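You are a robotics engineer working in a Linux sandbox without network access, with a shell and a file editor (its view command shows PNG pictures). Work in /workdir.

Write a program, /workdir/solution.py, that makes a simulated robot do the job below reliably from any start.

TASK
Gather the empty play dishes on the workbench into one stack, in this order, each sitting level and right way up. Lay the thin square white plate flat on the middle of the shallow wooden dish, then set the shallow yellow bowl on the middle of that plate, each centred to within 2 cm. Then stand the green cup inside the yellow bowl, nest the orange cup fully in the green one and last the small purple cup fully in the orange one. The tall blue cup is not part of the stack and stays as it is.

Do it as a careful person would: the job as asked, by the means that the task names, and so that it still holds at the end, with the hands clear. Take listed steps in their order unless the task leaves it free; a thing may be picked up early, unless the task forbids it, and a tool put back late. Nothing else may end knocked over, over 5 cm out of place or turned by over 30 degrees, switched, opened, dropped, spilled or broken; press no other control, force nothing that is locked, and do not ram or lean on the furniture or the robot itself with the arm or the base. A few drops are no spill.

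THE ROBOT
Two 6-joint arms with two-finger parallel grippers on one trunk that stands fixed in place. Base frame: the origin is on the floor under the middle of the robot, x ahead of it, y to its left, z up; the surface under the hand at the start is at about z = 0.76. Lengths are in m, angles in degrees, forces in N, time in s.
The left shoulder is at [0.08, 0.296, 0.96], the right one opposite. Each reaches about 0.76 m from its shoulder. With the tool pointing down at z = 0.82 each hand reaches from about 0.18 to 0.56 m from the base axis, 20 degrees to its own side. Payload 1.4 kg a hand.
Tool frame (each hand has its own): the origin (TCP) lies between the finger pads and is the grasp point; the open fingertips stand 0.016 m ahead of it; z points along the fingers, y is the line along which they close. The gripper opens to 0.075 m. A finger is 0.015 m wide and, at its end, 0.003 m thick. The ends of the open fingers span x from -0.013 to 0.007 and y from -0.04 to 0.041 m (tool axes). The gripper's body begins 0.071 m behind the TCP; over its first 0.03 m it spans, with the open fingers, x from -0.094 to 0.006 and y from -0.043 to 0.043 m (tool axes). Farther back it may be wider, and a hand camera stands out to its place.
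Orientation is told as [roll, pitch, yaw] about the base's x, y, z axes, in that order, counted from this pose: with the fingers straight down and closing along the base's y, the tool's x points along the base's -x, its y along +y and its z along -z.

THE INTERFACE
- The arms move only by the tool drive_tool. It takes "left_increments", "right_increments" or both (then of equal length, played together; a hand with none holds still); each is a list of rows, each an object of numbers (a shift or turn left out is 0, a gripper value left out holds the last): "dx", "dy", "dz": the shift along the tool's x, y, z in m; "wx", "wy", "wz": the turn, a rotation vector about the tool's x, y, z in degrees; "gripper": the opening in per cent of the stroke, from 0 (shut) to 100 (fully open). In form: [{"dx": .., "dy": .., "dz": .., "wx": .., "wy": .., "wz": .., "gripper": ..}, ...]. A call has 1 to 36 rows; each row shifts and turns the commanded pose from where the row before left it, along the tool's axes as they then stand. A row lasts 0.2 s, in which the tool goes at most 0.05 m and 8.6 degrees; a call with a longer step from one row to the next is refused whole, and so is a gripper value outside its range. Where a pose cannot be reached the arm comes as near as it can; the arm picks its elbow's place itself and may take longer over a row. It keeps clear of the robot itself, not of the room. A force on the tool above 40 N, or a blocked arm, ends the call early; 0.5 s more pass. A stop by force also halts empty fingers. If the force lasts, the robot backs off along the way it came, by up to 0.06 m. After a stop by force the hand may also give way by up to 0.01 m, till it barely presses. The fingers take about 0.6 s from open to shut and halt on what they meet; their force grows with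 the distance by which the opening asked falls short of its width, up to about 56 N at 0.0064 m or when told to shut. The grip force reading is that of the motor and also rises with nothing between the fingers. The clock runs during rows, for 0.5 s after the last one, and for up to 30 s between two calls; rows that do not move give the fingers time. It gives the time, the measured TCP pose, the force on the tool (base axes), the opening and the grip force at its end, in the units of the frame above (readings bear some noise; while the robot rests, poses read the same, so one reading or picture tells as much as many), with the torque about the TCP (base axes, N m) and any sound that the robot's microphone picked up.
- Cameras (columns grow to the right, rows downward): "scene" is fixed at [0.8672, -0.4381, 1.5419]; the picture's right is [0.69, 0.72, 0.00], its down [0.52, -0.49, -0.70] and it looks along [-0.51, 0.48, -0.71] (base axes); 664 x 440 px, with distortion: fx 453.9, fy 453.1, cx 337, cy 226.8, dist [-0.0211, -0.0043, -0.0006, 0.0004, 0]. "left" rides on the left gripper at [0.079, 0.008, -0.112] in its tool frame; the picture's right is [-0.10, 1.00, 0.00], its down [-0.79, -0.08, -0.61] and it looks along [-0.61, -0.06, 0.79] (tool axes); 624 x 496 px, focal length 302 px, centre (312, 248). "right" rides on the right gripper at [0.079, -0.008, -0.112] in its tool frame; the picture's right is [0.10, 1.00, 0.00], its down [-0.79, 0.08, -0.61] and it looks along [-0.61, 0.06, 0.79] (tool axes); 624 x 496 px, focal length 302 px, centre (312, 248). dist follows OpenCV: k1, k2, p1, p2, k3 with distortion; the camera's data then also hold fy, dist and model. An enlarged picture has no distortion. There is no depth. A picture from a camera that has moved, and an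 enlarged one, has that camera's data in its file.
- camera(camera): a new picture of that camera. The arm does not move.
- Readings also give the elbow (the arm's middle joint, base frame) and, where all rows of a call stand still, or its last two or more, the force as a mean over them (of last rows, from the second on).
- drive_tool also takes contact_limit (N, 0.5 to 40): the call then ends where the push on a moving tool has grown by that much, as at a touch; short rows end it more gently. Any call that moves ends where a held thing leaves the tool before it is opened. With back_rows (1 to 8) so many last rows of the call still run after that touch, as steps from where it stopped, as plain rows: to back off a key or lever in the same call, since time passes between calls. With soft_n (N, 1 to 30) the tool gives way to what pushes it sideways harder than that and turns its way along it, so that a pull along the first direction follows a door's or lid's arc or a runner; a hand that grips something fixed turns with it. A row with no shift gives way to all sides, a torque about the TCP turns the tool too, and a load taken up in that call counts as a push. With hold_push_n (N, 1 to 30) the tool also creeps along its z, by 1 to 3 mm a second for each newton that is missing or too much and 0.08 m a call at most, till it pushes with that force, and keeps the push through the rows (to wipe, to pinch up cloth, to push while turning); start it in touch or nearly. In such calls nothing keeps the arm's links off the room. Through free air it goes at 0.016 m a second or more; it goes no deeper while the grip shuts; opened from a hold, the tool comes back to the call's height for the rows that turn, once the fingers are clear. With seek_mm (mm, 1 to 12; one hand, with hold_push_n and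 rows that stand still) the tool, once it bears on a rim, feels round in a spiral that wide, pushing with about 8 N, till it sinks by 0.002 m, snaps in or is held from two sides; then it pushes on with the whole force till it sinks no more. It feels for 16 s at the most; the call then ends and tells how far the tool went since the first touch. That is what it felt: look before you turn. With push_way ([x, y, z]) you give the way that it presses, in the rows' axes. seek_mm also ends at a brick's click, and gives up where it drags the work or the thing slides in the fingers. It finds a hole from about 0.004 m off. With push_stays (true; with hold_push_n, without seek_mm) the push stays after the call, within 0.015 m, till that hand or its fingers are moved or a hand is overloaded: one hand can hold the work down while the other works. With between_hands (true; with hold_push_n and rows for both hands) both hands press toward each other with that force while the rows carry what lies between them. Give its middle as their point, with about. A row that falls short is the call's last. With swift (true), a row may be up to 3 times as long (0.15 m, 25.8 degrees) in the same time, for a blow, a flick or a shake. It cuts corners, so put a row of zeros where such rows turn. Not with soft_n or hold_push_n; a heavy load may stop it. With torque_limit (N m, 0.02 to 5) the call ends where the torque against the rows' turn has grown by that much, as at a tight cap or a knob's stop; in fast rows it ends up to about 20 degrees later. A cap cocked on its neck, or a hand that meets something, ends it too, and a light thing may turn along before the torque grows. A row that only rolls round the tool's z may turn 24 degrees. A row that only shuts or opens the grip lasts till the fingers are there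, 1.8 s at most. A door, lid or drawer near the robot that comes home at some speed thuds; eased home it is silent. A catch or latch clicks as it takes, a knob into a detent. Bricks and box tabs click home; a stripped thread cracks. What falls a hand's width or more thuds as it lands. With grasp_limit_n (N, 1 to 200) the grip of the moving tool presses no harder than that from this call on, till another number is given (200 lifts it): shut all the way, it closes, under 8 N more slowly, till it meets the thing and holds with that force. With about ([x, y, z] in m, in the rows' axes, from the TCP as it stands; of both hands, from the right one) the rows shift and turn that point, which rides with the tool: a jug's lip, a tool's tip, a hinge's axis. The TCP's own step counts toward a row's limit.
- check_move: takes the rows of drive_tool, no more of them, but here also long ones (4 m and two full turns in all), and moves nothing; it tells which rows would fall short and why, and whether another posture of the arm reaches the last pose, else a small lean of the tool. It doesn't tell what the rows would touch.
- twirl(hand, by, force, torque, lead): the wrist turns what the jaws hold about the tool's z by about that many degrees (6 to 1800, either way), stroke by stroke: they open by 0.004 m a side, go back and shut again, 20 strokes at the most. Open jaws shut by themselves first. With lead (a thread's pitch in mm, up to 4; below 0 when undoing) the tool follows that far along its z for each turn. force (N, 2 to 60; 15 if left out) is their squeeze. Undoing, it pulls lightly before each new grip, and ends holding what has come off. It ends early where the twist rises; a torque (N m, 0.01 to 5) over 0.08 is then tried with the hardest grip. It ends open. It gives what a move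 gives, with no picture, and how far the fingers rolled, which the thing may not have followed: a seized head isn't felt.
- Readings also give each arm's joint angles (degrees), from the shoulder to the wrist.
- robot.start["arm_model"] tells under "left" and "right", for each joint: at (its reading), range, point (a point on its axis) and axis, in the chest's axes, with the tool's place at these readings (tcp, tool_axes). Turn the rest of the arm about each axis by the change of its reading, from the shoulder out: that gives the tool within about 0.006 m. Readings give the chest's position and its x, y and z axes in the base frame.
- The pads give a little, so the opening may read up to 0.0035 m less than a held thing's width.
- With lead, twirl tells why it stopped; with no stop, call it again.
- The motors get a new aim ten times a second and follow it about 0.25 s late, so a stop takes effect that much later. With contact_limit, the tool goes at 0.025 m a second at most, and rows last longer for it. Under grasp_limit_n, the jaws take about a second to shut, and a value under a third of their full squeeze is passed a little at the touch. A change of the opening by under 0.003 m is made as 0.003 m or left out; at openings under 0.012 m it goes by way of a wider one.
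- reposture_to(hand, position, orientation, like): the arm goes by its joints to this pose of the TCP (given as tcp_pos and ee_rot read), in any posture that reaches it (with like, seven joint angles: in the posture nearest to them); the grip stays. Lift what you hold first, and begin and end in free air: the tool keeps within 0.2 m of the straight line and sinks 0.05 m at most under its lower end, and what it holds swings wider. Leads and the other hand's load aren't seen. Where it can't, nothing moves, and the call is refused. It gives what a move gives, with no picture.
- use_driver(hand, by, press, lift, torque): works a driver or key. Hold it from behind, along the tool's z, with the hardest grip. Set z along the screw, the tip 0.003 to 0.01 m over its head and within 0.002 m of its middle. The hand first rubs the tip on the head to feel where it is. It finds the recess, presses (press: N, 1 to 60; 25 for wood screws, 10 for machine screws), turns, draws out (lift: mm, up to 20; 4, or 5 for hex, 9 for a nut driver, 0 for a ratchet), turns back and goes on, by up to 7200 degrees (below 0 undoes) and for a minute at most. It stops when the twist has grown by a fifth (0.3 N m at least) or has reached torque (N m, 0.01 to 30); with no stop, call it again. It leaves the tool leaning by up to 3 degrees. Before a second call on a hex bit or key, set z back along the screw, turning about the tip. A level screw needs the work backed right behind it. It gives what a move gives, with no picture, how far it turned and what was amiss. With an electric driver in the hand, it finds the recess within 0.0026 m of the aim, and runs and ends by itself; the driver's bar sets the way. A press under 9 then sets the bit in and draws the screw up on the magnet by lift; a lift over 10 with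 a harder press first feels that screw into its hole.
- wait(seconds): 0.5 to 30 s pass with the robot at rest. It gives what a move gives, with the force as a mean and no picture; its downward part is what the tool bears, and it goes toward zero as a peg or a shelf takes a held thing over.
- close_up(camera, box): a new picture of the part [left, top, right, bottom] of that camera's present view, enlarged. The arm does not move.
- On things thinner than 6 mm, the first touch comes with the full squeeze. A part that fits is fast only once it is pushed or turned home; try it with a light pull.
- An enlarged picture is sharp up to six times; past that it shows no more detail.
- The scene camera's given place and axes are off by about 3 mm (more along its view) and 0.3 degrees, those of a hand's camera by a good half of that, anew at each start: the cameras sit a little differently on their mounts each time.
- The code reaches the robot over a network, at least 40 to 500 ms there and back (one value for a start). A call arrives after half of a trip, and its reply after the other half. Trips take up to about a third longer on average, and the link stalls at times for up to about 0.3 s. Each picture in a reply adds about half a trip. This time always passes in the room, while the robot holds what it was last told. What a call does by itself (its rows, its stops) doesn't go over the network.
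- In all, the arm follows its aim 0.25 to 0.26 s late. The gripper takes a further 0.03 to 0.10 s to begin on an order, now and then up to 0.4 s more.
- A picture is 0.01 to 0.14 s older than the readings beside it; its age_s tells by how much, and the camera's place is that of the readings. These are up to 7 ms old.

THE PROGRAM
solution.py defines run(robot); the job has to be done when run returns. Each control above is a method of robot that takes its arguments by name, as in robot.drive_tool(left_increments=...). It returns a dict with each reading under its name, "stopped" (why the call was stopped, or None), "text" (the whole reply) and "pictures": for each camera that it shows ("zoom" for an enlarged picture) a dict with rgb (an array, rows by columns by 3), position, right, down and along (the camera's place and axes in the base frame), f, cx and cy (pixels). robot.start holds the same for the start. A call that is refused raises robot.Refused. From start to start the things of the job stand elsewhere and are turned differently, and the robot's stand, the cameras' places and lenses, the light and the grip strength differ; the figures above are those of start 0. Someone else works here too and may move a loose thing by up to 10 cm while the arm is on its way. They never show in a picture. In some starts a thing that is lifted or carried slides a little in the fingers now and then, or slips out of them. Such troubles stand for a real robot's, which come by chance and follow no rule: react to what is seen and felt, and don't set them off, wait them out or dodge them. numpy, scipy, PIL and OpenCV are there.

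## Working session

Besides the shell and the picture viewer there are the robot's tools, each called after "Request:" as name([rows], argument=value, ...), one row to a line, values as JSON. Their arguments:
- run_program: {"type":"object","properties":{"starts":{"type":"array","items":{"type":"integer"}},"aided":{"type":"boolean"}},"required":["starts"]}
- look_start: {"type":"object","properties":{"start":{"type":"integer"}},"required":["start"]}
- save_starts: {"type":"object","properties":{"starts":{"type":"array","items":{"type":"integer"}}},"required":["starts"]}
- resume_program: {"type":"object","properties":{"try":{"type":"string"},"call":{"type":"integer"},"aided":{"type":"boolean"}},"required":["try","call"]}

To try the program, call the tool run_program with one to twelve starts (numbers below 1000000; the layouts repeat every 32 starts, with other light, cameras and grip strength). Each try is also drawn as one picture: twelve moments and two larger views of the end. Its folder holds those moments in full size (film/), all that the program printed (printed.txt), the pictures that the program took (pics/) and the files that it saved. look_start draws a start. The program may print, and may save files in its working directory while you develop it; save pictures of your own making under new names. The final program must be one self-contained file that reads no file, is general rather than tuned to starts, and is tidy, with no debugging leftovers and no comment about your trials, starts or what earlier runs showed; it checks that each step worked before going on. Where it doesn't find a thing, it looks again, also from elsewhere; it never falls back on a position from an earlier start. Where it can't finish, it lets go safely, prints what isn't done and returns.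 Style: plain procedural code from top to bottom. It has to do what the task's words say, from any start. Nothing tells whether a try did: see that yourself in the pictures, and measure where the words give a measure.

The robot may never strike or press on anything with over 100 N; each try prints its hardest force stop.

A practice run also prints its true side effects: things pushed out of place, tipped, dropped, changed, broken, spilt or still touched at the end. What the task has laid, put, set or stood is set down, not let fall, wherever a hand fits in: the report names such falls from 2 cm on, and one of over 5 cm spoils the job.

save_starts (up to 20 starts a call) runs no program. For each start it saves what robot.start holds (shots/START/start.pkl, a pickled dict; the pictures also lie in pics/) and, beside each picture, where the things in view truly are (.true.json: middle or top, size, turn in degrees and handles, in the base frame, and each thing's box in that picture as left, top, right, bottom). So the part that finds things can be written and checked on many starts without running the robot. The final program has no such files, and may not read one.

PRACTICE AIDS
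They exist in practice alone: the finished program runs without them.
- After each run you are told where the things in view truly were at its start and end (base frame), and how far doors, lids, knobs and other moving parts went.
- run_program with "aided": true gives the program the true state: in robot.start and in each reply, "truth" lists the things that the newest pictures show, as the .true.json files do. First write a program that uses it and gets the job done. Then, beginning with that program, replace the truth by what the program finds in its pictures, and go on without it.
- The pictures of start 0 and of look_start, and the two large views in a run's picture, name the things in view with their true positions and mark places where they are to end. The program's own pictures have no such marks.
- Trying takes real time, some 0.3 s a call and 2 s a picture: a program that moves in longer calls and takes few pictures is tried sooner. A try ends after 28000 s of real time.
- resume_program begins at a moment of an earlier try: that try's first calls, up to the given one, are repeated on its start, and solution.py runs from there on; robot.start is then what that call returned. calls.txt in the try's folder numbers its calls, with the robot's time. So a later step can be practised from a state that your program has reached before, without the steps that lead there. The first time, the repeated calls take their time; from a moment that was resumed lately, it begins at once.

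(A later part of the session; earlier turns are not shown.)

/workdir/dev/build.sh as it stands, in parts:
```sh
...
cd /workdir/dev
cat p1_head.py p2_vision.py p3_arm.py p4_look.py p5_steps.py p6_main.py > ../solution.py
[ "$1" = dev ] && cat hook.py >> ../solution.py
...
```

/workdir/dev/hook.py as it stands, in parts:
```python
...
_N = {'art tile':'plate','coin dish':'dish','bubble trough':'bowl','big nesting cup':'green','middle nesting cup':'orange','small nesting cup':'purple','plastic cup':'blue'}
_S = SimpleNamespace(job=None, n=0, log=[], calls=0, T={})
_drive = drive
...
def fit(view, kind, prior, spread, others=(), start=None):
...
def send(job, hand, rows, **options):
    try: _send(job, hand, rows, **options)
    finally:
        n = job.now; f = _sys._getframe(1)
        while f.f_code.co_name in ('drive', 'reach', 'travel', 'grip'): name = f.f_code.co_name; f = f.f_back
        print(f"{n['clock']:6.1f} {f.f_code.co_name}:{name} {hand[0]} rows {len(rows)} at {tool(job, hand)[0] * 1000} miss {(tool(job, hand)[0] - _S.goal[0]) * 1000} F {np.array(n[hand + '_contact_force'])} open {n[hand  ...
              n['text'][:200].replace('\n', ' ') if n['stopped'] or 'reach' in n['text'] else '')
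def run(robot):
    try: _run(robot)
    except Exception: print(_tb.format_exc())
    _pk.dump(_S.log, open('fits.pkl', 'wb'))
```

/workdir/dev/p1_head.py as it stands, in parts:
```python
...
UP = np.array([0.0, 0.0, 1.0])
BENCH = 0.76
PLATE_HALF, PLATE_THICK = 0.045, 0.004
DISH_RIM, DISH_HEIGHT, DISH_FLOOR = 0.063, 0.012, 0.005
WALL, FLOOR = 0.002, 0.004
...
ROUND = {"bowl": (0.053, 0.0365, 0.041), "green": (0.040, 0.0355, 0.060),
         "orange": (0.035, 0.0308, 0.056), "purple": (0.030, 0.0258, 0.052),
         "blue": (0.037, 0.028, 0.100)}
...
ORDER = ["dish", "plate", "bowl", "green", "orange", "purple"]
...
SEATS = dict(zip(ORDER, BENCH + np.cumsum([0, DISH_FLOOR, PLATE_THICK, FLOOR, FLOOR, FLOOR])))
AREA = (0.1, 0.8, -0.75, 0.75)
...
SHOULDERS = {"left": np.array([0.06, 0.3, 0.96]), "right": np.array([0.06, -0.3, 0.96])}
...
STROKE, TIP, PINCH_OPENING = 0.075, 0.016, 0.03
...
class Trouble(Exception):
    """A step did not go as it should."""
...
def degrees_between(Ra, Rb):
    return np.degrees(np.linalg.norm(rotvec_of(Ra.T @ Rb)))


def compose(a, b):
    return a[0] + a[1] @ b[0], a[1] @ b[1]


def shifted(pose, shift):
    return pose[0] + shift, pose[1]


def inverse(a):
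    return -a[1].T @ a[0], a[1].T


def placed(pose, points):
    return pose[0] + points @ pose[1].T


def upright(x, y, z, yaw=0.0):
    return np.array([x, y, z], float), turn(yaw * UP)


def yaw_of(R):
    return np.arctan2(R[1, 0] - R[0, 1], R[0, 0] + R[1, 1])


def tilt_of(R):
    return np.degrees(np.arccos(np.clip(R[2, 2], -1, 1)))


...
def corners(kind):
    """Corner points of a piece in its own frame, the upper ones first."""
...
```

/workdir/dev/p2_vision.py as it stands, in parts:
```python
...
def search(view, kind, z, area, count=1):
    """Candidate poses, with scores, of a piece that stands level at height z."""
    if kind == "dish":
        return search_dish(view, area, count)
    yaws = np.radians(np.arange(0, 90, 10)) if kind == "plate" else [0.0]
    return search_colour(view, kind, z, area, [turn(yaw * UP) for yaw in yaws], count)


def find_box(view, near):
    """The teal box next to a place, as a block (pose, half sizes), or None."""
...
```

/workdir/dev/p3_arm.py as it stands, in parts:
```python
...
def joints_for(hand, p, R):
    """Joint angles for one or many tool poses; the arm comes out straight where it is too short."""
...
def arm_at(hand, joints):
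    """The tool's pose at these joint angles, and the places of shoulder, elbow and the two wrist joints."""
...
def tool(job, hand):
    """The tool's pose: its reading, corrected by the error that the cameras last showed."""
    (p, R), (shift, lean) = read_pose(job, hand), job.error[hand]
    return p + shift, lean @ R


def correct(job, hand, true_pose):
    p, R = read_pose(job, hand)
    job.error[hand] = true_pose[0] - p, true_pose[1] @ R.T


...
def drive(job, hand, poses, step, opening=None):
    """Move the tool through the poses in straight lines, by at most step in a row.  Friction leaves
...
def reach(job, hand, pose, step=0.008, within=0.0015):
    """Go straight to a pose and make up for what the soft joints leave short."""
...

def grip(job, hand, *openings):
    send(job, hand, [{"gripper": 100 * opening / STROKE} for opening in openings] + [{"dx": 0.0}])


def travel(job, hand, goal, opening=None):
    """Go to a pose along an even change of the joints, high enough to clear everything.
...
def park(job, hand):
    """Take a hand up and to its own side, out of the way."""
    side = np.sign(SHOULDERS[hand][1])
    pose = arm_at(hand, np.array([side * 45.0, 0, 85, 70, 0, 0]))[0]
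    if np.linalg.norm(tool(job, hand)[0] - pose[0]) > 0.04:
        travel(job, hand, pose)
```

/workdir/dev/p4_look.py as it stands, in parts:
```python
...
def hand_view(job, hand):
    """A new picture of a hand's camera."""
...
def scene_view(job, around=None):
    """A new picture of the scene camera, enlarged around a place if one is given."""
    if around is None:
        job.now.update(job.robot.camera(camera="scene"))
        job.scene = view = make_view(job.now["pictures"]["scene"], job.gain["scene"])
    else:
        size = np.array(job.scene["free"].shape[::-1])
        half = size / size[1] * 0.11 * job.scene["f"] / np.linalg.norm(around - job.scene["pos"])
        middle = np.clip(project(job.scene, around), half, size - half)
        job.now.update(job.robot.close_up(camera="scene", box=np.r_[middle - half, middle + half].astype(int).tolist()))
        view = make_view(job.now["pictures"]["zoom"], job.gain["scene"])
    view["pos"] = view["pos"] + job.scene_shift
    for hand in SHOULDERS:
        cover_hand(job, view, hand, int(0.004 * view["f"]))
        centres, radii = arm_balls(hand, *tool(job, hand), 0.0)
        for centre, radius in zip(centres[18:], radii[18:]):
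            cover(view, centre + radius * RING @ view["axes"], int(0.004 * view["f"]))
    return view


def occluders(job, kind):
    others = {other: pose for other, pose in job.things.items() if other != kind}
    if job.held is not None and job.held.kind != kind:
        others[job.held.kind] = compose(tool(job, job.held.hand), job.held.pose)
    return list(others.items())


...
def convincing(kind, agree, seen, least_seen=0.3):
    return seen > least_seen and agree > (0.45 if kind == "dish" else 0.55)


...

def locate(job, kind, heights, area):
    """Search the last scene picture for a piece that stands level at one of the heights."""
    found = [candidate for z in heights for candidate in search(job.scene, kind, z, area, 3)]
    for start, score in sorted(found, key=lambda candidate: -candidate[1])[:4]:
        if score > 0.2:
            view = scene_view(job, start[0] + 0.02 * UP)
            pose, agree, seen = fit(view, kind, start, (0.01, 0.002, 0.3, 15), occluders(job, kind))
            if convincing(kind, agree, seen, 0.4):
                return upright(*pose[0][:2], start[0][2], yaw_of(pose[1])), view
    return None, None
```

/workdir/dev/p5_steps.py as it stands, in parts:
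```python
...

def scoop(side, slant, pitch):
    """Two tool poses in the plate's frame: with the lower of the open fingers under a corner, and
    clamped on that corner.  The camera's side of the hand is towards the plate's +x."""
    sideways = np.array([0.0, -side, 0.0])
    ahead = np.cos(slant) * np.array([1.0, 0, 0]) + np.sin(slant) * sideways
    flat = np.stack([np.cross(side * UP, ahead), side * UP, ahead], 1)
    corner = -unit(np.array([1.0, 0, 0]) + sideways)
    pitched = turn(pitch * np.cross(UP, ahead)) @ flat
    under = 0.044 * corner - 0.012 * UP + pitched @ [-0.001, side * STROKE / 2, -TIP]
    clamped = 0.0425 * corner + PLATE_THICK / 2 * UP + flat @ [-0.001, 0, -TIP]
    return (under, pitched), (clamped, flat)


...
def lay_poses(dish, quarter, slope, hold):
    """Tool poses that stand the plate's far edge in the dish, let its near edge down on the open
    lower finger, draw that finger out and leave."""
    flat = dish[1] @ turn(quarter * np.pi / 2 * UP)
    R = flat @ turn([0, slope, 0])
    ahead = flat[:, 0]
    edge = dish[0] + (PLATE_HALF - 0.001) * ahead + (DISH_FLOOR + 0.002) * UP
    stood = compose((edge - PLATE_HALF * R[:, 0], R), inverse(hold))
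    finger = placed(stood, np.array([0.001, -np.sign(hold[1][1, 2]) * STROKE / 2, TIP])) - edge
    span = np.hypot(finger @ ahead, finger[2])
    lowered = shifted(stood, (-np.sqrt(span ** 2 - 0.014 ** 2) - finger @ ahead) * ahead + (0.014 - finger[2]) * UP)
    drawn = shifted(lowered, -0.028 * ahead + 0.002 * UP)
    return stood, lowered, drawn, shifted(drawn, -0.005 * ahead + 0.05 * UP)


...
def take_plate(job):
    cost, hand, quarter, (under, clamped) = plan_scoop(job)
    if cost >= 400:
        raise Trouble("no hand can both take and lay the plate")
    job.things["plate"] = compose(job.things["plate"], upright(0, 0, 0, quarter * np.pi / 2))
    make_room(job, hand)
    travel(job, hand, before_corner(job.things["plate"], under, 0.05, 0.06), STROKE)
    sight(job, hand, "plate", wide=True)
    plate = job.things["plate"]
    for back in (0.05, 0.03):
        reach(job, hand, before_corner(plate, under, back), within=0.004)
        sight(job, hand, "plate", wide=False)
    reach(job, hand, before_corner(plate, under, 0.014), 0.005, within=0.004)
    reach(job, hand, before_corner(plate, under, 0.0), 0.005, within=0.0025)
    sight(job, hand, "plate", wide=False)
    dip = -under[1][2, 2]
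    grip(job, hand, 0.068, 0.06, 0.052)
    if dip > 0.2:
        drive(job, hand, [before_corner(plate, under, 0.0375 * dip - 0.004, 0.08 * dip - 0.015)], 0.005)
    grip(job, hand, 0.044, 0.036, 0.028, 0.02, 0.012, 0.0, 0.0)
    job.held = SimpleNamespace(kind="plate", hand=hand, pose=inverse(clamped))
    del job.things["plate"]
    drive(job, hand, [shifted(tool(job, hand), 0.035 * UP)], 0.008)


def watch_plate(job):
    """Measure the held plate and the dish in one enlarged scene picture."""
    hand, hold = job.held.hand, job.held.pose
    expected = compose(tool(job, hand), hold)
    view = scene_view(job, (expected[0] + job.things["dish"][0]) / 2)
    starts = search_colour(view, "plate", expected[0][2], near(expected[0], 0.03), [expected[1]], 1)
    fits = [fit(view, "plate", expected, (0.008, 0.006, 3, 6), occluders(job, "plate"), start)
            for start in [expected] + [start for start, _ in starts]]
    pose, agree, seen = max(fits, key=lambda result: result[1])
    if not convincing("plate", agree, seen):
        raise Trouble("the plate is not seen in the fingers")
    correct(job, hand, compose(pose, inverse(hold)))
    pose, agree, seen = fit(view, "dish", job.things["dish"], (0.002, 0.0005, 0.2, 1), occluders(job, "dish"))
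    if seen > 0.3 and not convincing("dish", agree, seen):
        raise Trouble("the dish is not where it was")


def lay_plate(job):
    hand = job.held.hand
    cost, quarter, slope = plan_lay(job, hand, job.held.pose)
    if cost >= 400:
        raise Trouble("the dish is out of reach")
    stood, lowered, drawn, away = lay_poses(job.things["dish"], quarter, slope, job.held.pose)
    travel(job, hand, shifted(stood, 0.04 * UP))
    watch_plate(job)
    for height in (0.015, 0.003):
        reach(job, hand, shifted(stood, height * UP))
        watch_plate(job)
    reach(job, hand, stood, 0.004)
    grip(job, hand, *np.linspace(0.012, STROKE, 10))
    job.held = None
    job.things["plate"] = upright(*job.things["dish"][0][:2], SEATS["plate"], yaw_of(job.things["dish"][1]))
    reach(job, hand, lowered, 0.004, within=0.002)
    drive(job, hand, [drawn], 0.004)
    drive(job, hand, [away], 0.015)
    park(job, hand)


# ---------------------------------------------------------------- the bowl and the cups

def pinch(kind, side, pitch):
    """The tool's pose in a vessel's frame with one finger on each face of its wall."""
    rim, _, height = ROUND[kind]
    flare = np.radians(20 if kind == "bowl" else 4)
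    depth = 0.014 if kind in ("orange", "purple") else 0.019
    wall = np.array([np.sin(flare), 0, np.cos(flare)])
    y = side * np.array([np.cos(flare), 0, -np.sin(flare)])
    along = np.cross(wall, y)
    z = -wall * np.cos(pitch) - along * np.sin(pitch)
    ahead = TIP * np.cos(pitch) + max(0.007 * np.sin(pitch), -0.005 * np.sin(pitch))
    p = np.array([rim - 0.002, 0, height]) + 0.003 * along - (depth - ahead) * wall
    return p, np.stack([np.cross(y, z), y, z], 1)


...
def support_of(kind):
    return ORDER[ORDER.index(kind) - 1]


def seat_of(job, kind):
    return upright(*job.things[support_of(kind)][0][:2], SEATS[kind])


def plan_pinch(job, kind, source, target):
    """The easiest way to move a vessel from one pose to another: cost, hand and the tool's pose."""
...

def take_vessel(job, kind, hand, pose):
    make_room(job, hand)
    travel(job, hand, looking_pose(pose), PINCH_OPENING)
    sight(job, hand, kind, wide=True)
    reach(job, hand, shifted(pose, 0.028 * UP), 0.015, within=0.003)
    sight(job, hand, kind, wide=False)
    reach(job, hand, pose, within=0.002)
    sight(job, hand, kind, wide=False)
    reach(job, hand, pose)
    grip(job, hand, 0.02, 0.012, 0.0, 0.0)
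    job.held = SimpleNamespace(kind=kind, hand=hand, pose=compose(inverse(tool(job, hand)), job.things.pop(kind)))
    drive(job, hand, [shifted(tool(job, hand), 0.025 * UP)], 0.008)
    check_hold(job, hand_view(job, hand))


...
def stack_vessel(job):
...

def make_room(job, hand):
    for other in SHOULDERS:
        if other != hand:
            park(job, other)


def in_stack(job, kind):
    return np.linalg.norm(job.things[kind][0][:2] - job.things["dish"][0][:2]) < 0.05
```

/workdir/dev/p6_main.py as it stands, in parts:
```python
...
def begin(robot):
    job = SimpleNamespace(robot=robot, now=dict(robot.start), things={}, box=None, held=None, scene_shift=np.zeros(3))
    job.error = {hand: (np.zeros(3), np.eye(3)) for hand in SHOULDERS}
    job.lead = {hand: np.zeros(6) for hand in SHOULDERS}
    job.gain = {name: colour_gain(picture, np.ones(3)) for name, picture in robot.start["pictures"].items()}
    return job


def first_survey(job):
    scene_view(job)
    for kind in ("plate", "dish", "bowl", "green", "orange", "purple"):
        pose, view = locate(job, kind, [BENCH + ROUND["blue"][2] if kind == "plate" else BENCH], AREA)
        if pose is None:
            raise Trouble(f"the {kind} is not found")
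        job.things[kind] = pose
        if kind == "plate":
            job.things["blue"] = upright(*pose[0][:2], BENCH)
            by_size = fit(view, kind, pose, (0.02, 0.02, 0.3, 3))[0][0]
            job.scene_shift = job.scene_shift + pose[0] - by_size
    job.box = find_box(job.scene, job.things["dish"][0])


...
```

View /tmp/a.png

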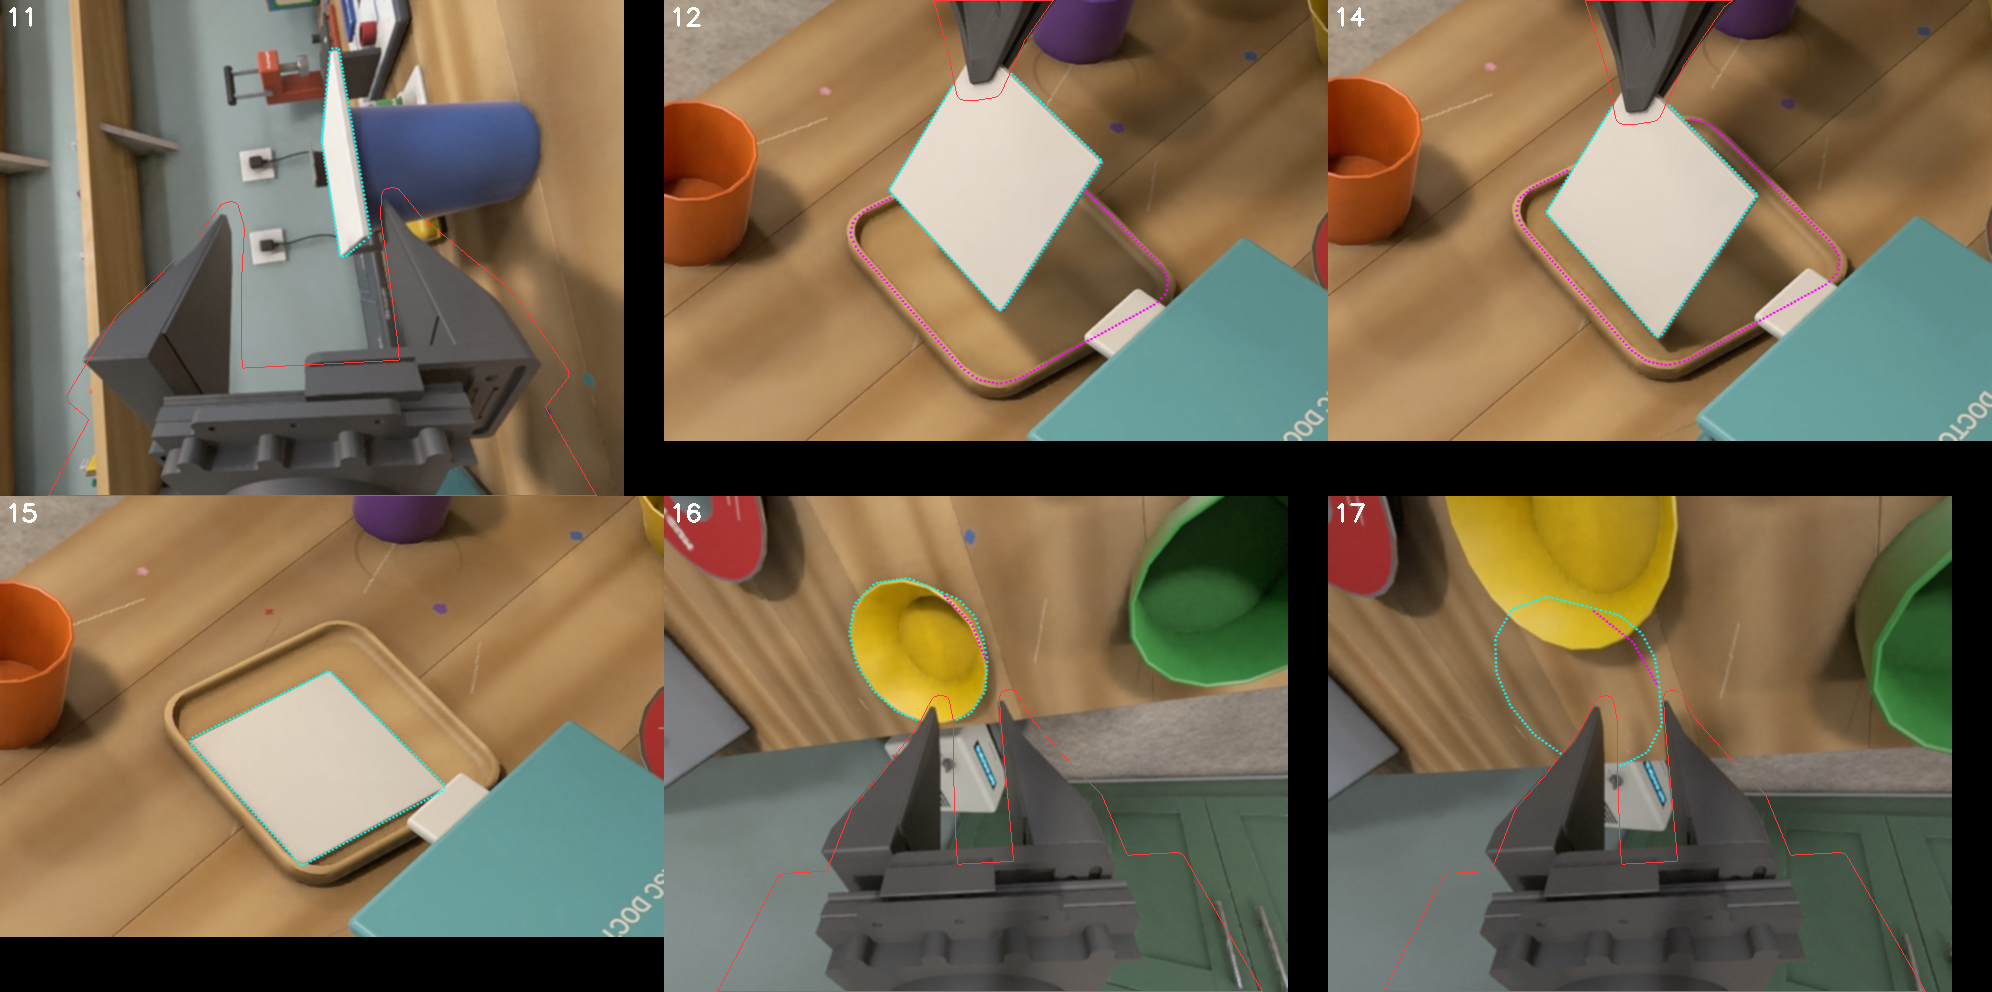

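```bash
cd /workdir/dev; python3 - <<'EOF'
s=open('p1_head.py').read()
s=s.replace("0.063, 0.012, 0.005","0.063, 0.012, 0.004")
open('p1_head.py','w').write(s)

s=open('p3_arm.py').read()
s=s.replace('''def grip(job''','''def touch_down(job, hand):
    """Sink until the soft arm is held up by what it carries."""
    for _ in range(4):
        goal = shifted(tool(job, hand), -0.009 * UP)
        drive(job, hand, [goal], 0.003)
        if tool(job, hand)[0][2] - goal[0][2] > 0.0045:
            job.lead[hand] = job.lead[hand] + joints_for(hand, *goal) - joints_for(hand, *tool(job, hand))
            return
    raise Trouble(f"the {hand} hand feels nothing under its load")


def grip(job''')
open('p3_arm.py','w').write(s)

s=open('p4_look.py').read()
a=s.index('def locate')
s=s[:a]+'''def pick_out(job, view, kind):
    """Search a whole picture for a piece that stands level where such a piece may stand."""
    heights = [BENCH + ROUND["blue"][2], BENCH] if kind == "plate" else [BENCH]
    for z in heights:
        for start, score in search(view, kind, z, AREA, 4):
            if score < 0.2:
                break
            close = scene_view(job, start[0] + 0.02 * UP) if view is job.scene else view
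            pose, agree, seen = fit(close, kind, start, (0.01, 0.001, 0.3, 15), occluders(job, kind))
            if convincing(kind, agree, seen, 0.4):
                return upright(*pose[0][:2], z, yaw_of(pose[1]))
    return None


def find(job, kind):
    """Search for a piece with the scene camera and then with the hands' cameras from several places."""
    job.things.pop(kind, None)
    pose = pick_out(job, job.scene, kind)
    for hand in SHOULDERS:
        for swing in (-40, -10, 25):
            if pose is None and job.held is None:
                make_room(job, hand)
                joints = np.array([swing * np.sign(SHOULDERS[hand][1]), 5, 82, 84, 0, 0])
                travel(job, hand, arm_at(hand, joints)[0], STROKE)
                pose = pick_out(job, hand_view(job, hand), kind)
    if pose is None:
        raise Trouble(f"the {kind} is not found")
    job.things[kind] = pose
'''
open('p4_look.py','w').write(s)

s=open('p5_steps.py').read()
s=s.replace('''(DISH_FLOOR + 0.002) * UP''','''DISH_FLOOR * UP''')
s=s.replace("0.014 ** 2","0.016 ** 2").replace("(0.014 - finger[2])","(0.016 - finger[2])")
s=s.replace('''def watch_plate(job):''','''def watch_plate(job, rise):''').replace("(0.008, 0.006, 3, 6)","(0.008, rise, 3, 6)")
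s=s.replace('''    correct(job, hand, compose(pose, inverse(hold)))
''','''    correct(job, hand, compose(pose, inverse(hold)))
''')
a=s.index('    travel(job, hand, shifted(stood, 0.04'); b=s.index('    grip(job, hand, *np.linspace')
s=s[:a]+'''    travel(job, hand, shifted(stood, 0.04 * UP))
    watch_plate(job, 0.003)
    reach(job, hand, shifted(stood, 0.016 * UP), within=0.002)
    watch_plate(job, 0.002)
    for _ in range(3):
        reach(job, hand, shifted(stood, 0.007 * UP), 0.005, within=0.002)
        touch_down(job, hand)
        lowest = placed(compose(tool(job, hand), job.held.pose), corners("plate"))[:, 2].min()
        correct(job, hand, shifted(tool(job, hand), (SEATS["plate"] - lowest) * UP))
        watch_plate(job, 0.0005)
        p, R = compose(tool(job, hand), job.held.pose)
        goal = compose(stood, job.held.pose)
        if np.linalg.norm((p - goal[0])[:2]) < 0.004 and degrees_between(R, goal[1]) < 4:
            break
        drive(job, hand, [shifted(tool(job, hand), 0.008 * UP)], 0.005)
'''+s[b:]
s=s.replace('''    drive(job, hand, [away], 0.015)
    park(job, hand)
''','''    drive(job, hand, [away], 0.015)
''')
s=s.replace('''    job.held = SimpleNamespace(kind="plate", hand=hand, pose=inverse(clamped))
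    del job.things["plate"]
''','''    take_hold(job, hand, "plate", inverse(clamped))
''')
s=s.replace('''    job.held = SimpleNamespace(kind=kind, hand=hand, pose=compose(inverse(tool(job, hand)), job.things.pop(kind)))
''','''    take_hold(job, hand, kind, compose(inverse(tool(job, hand)), job.things[kind]))
''')
s=s.replace('''def take_vessel(job, kind, hand, pose):
''','''def take_vessel(job, kind):
    cost, hand, pose = plan_pinch(job, kind, job.things[kind], seat_of(job, kind))
    if cost >= 400:
        raise Trouble(f"no hand can both take and stack the {kind}")
''')
s=s.replace('''depth = 0.014 if kind in ("orange", "purple") else 0.019''','''depth = 0.014 if kind in ("orange", "purple") else 0.018''')
a=s.index('def make_room'); b=s.index('def in_stack')
s=s[:a]+s[b:]
s=s.replace('''def scoop(side''','''def take_hold(job, hand, kind, pose):
    """Note that a hand now holds a piece, with this pose in the tool's frame."""
    job.held = SimpleNamespace(kind=kind, hand=hand, pose=pose, origin=job.things.pop(kind), taken=tool(job, hand))


def scoop(side''')
open('p5_steps.py','w').write(s)
open('p3_arm.py','a').write('''

def make_room(job, hand):
    for other in SHOULDERS:
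        if other != hand:
            park(job, other)
''')

s=open('p6_main.py').read()
a=s.index('def first_survey')
s=s[:a]+'''def still_there(job, view, kind):
    """Whether a piece is seen about where it was; its place is brought up to date."""
    known = job.things[kind]
    pose, agree, seen = fit(view, kind, known, (0.005, 0.001, 0.3, 5), occluders(job, kind))
    if convincing(kind, agree, seen):
        job.things[kind] = upright(*pose[0][:2], known[0][2], yaw_of(pose[1]))
    return convincing(kind, agree, seen)


def seated(job, view, kind):
    """Whether a piece in the stack sits level, centred and all the way down."""
    below = job.things[support_of(kind)]
    pose, agree, seen = fit(view, kind, job.things[kind], (0.005, 0.003, 4, 5), occluders(job, kind))
    print(kind, "off", (job.things[kind][0] - below[0]) * 1000, "high", (pose[0][2] - SEATS[kind]) * 1000, "tilt", tilt_of(pose[1]))
    return True


def survey(job):
    """Look where everything is.  Returns the first piece that is not yet in its place, or None."""
    for hand in SHOULDERS:
        if job.held is None or job.held.hand != hand:
            park(job, hand)
    scene_view(job)
    loose = [kind for kind in ORDER if job.held is None or job.held.kind != kind]
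    if "dish" not in job.things:
        find(job, "plate")
    stack = scene_view(job, job.things["dish"][0] + 0.02 * UP) if "dish" in job.things else None
    for kind in loose:
        if kind not in job.things or not still_there(job, stack if stack and in_stack(job, kind) else job.scene, kind):
            find(job, kind)
    if job.things.get("plate", (UP,))[0][2] == BENCH + ROUND["blue"][2]:
        job.things["blue"] = upright(*job.things["plate"][0][:2], BENCH)
    job.box = job.box or find_box(job.scene, job.things["dish"][0])
    for kind in ORDER[1:]:
        if kind not in loose or not in_stack(job, kind) or not seated(job, stack, kind):
            return kind
    return None


def back_off(job, trouble):
    """Get the hands away from the pieces after a step went wrong."""
    if job.held is not None and "not in the fingers" in str(trouble) or "left" in str(trouble):
        job.held = None
    for hand in SHOULDERS:
        p, R = tool(job, hand)
        if p[2] < 0.9:
            drive(job, hand, [(p + 0.03 * UP - 0.03 * R[:, 2], R)], 0.01)


def run(robot):
    job = begin(robot)
    troubles = 0
    while troubles < 4:
        try:
            kind = survey(job)
            if kind is None:
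                print("The stack is complete.")
                return
            if job.held is None:
                take_plate(job) if kind == "plate" else take_vessel(job, kind)
            lay_plate(job) if kind == "plate" else stack_vessel(job)
        except Trouble as trouble:
            print("TROUBLE", trouble)
            troubles += 1
            if "stopped" in str(trouble):
                scene_view(job)
                hand_view(job, job.held.hand if job.held else "left")
                robot.wait(seconds=1)
                scene_view(job)
                return
            back_off(job, trouble)
'''
s=s.replace(", scene_shift=np.zeros(3))",")")
open('p6_main.py','w').write(s)
s=open('p4_look.py').read()
s=s.replace('''    view["pos"] = view["pos"] + job.scene_shift\n''','')
open('p4_look.py','w').write(s)
s=open('hook.py').read()
s=s.replace("('drive', 'reach', 'travel', 'grip')","('drive', 'reach', 'travel', 'grip', 'touch_down')")
s=s.replace('''    _pk.dump(_S.log''','''    print('\\n' * 60 + 'SUMMARY', *_S.sum, sep='\\n')
    _pk.dump(_S.log''')
s=s.replace("calls=0, T={})","calls=0, T={}, sum=[])\n_print = print\ndef print(*a, **k):\n    t = ' '.join(map(str, a))\n    if t.startswith(('TROUBLE', 'Trace', 'The ', 'Not ')): _S.sum.append(f\"{_S.job.now['clock']:.0f}s v{_S.n} \" + t[-400:])\n    _print(*a, **k)")
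s=s.replace("'\\n' * 60 + 'SUMMARY'","' ' * 3000 + 'SUMMARY'")
open('hook.py','w').write(s)
EOF
./build.sh dev
```

```text
1127 ../solution.py
```

Request:
run_program(starts=[0], aided=true)

```text
start 0: the program ran to its end; ended at 228 s after 132 calls; force stops 0; side effects: none; picture: runs/008_start0/film.png
truly, at the start (base frame, m): art tile middle [0.55, -0.25, 0.862], turned 90.0 degrees; coin dish middle [0.529, 0.137, 0.766], turned 78.0 degrees; bubble trough middle [0.577, 0.416, 0.781], turned 52.0 degrees; big nesting cup middle [0.402, 0.419, 0.79], turned 53.0 degrees; bubble cup top [0.577, 0.416, 0.764], turned 52.0 degrees; middle nesting cup middle [0.393, 0.041, 0.788], turned 172.0 degrees; nest cup top [0.402, 0.419, 0.764], turned 53.0 degrees; small nesting cup middle [0.445, 0.303, 0.786], turned 153.0 degrees; nest cup top [0.393, 0.041, 0.764], turned 172.0 degrees; plastic cup middle [0.55, -0.25, 0.81], turned 90.0 degrees; cell tester test button middle [0.66, -0.25, 0.789], slid to -0.0 (shut 0.0, open 0.003); rechargeable cell middle [0.689, -0.345, 0.791], turned -90.0 degrees; cell tester middle [0.7, -0.25, 0.798], turned -90.0 degrees; cell rack middle [0.71, -0.345, 0.769], turned -90.0 degrees; cell tester contact flap middle [0.74, -0.25, 0.84], turned to -0.0 degrees (shut 0.0, open 115.0); rechargeable cell middle [0.731, -0.345, 0.791], turned -90.0 degrees
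truly, at the end (base frame, m): art tile middle [0.528, 0.124, 0.766], turned 81.0 degrees; coin dish middle [0.529, 0.137, 0.766], turned 78.0 degrees; bubble trough middle [0.53, 0.123, 0.789], turned -18.0 degrees; big nesting cup middle [0.402, 0.419, 0.79], turned 53.0 degrees; bubble cup top [0.53, 0.123, 0.772], turned -18.0 degrees; middle nesting cup middle [0.393, 0.041, 0.788], turned 172.0 degrees; nest cup top [0.402, 0.419, 0.764], turned 53.0 degrees; small nesting cup middle [0.445, 0.303, 0.786], turned 153.0 degrees; nest cup top [0.393, 0.041, 0.764], turned 172.0 degrees
truly, parts that move: cell tester test button slides from 0 (shut) to 3 (open) mm: -0 at the start, -0 to -0 on the way, -0 at the end; cell tester contact flap turns from 0 (shut) to 115 (open) degrees: -0 at the start, -0 to -0 on the way, -0 at the end; disc polisher lid turns from 0 (shut) to 100 (open) degrees: -0 at the start, -0 to -0 on the way, -0 at the end; disc polisher crank turns from 0 (shut) to 360 (open) degrees: 0 at the start, 0 to 0 on the way, 0 at the end; counting coin bank reset button slides from 0 (shut) to 3 (open) mm: -0 at the start, -0 to -0 on the way, -0 at the end; toy safe number button slides from 0 (shut) to 3 (open) mm: -0 at the start, -0 to -0 on the way, -0 at the end; toy safe door turns from 0 (shut) to 110 (open) degrees: 0 at the start, 0 to 0 on the way, 0 at the end
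                                                                                                                                                                                                                                                                                                                                                                                                                                                                                                                                                                                                                                                                                                                                                                                                                                                                                                                                                                                                                                                                                                                                                                                                                                                                                                                                                                                                                                                                                                                                                                                                                                                                                                                                                                                                                                                                                                                                                                                                                                                                                                                                                                                                                                                                                                                                                        SUMMARY
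163s v42 TROUBLE no hand can both take and lay the plate
184s v53 TROUBLE no hand can both take and lay the plate
205s v64 TROUBLE no hand can both take and lay the plate
227s v75 TROUBLE no hand can both take and lay the plate
```

```bash
cd /workdir; ls; ls dev runs; wc -l dev/p*.py dev/hook.py; cat dev/p1_head.py
```

```text
__pycache__
dev
pics
runs
shots
solution.py
start0
dev:
build.sh
col.py
common.py
f.png
fing.py
g.png
hook.py
kin.py
l.png
lib0.py
p1_head.py
p2_vision.py
p3_arm.py
p4_look.py
p5_steps.py
p6_main.py
reach.py
reach2.py
scene0.png
scene1.png
scene2.png
scene3.png
show.py
t1.py
t2.py
t3.py
t4.py
t5.py
t6.py
t7.py
t8.py
t9.py
vis1.py
z.png

runs:
003_start0
004_start0
004_start1
004_start3
005_start0
006_start0
006_start3
007_start0
008_start0
  115 dev/p1_head.py
  264 dev/p2_vision.py
  199 dev/p3_arm.py
  129 dev/p4_look.py
  286 dev/p5_steps.py
   83 dev/p6_main.py
   51 dev/hook.py
 1127 total
"""Stack the play dishes: plate on the wooden dish, bowl on the plate, then the three cups."""
from types import SimpleNamespace

import cv2
import numpy as np
from scipy.spatial.transform import Rotation

# Lengths are in m.  A pose is a pair (position, rotation matrix) in the base frame.
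# A piece's own frame has its origin in the middle of its underside, with z up.
UP = np.array([0.0, 0.0, 1.0])
BENCH = 0.76
PLATE_HALF, PLATE_THICK = 0.045, 0.004
DISH_RIM, DISH_HEIGHT, DISH_FLOOR = 0.063, 0.012, 0.004
WALL, FLOOR = 0.002, 0.004
BOX_HEIGHT = 0.092
# Fourteen-sided vessels: rim radius, foot radius, height.
ROUND = {"bowl": (0.053, 0.0365, 0.041), "green": (0.040, 0.0355, 0.060),
         "orange": (0.035, 0.0308, 0.056), "purple": (0.030, 0.0258, 0.052),
         "blue": (0.037, 0.028, 0.100)}
# Lowest hue, highest hue and least saturation, once the bench's wood is balanced to WOOD.
HUES = {"bowl": (35, 58, 0.64), "green": (70, 150, 0.40), "orange": (-6, 23, 0.66),
        "purple": (245, 335, 0.28), "blue": (205, 255, 0.2), "box": (100, 205, 0.07),
        "dish": (23, 41, 0.3)}
WOOD = np.array([1.0, 0.745, 0.47])
ANGLES = np.arange(14) * 2 * np.pi / 14
RING = np.stack([np.cos(ANGLES), np.sin(ANGLES), 0 * ANGLES], 1)
SQUARE = np.array([[1.0, 1, 0], [-1, 1, 0], [-1, -1, 0], [1, -1, 0]])
ORDER = ["dish", "plate", "bowl", "green", "orange", "purple"]
# Height of each piece's underside in the finished stack.
SEATS = dict(zip(ORDER, BENCH + np.cumsum([0, DISH_FLOOR, PLATE_THICK, FLOOR, FLOOR, FLOOR])))
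AREA = (0.1, 0.8, -0.75, 0.75)

# The arms: shoulder places, link lengths and joint ranges (degrees).
SHOULDERS = {"left": np.array([0.06, 0.3, 0.96]), "right": np.array([0.06, -0.3, 0.96])}
SHOULDER, UPPER_ARM, FOREARM, WRIST, HAND, HAND_OFFSET = 0.02, 0.264, 0.2522, 0.0741, 0.166, 0.0443
ELBOW_OFFSET = 13.76
LOWEST = np.array([-120.0, -85, 28, -87, -87, -116])
HIGHEST = np.array([120.0, 116, 172, 87, 87, 116])
FRICTION = np.array([0.13, 0.7, 0.3, 0.2, 0.25, 0.25])
DOWN = np.diag([-1.0, 1.0, -1.0])
STROKE, TIP, PINCH_OPENING = 0.075, 0.016, 0.03
# Cuts through a finger, from its tip back: z, least x, greatest x and thickness (tool axes).
FINGER = [(0.016, -0.005, 0.007, 0.003), (-0.008, -0.019, 0.007, 0.007), (-0.035, -0.04, 0.007, 0.016),
          (-0.05, -0.065, 0.007, 0.022), (-0.075, -0.094, 0.007, 0.022)]


class Trouble(Exception):
    """A step did not go as it should."""


# ---------------------------------------------------------------- geometry

def unit(v):
    return v / np.maximum(np.linalg.norm(v, axis=-1, keepdims=True), 1e-9)


def turn(rotvec):
    return Rotation.from_rotvec(rotvec).as_matrix()


def rotvec_of(R):
    return Rotation.from_matrix(R).as_rotvec()


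def degrees_between(Ra, Rb):
    return np.degrees(np.linalg.norm(rotvec_of(Ra.T @ Rb)))


def compose(a, b):
    return a[0] + a[1] @ b[0], a[1] @ b[1]


def shifted(pose, shift):
    return pose[0] + shift, pose[1]


def inverse(a):
    return -a[1].T @ a[0], a[1].T


def placed(pose, points):
    return pose[0] + points @ pose[1].T


def upright(x, y, z, yaw=0.0):
    return np.array([x, y, z], float), turn(yaw * UP)


def yaw_of(R):
    return np.arctan2(R[1, 0] - R[0, 1], R[0, 0] + R[1, 1])


def tilt_of(R):
    return np.degrees(np.arccos(np.clip(R[2, 2], -1, 1)))


def levelling(axis):
    """The smallest rotation that makes this axis point up."""
    return turn(unit(np.cross(axis, UP)) * np.arccos(np.clip(axis[2], -1, 1)))


def corners(kind):
    """Corner points of a piece in its own frame, the upper ones first."""
    if kind == "plate":
        return np.vstack([PLATE_HALF * SQUARE + PLATE_THICK * UP, PLATE_HALF * SQUARE])
    if kind == "dish":
        arc = np.radians([0, 30, 60, 90])
        quarter = DISH_RIM - 0.019 + 0.019 * np.stack([np.cos(arc), np.sin(arc)], 1)
        quarter = np.c_[quarter, np.zeros(4)]
        rim = np.vstack([quarter @ turn(k * np.pi / 2 * UP).T for k in range(4)])
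        return np.vstack([rim + (DISH_HEIGHT - 0.001) * UP, rim])
    rim, foot, height = ROUND[kind]
    return np.vstack([rim * RING + height * UP, foot * RING])
```

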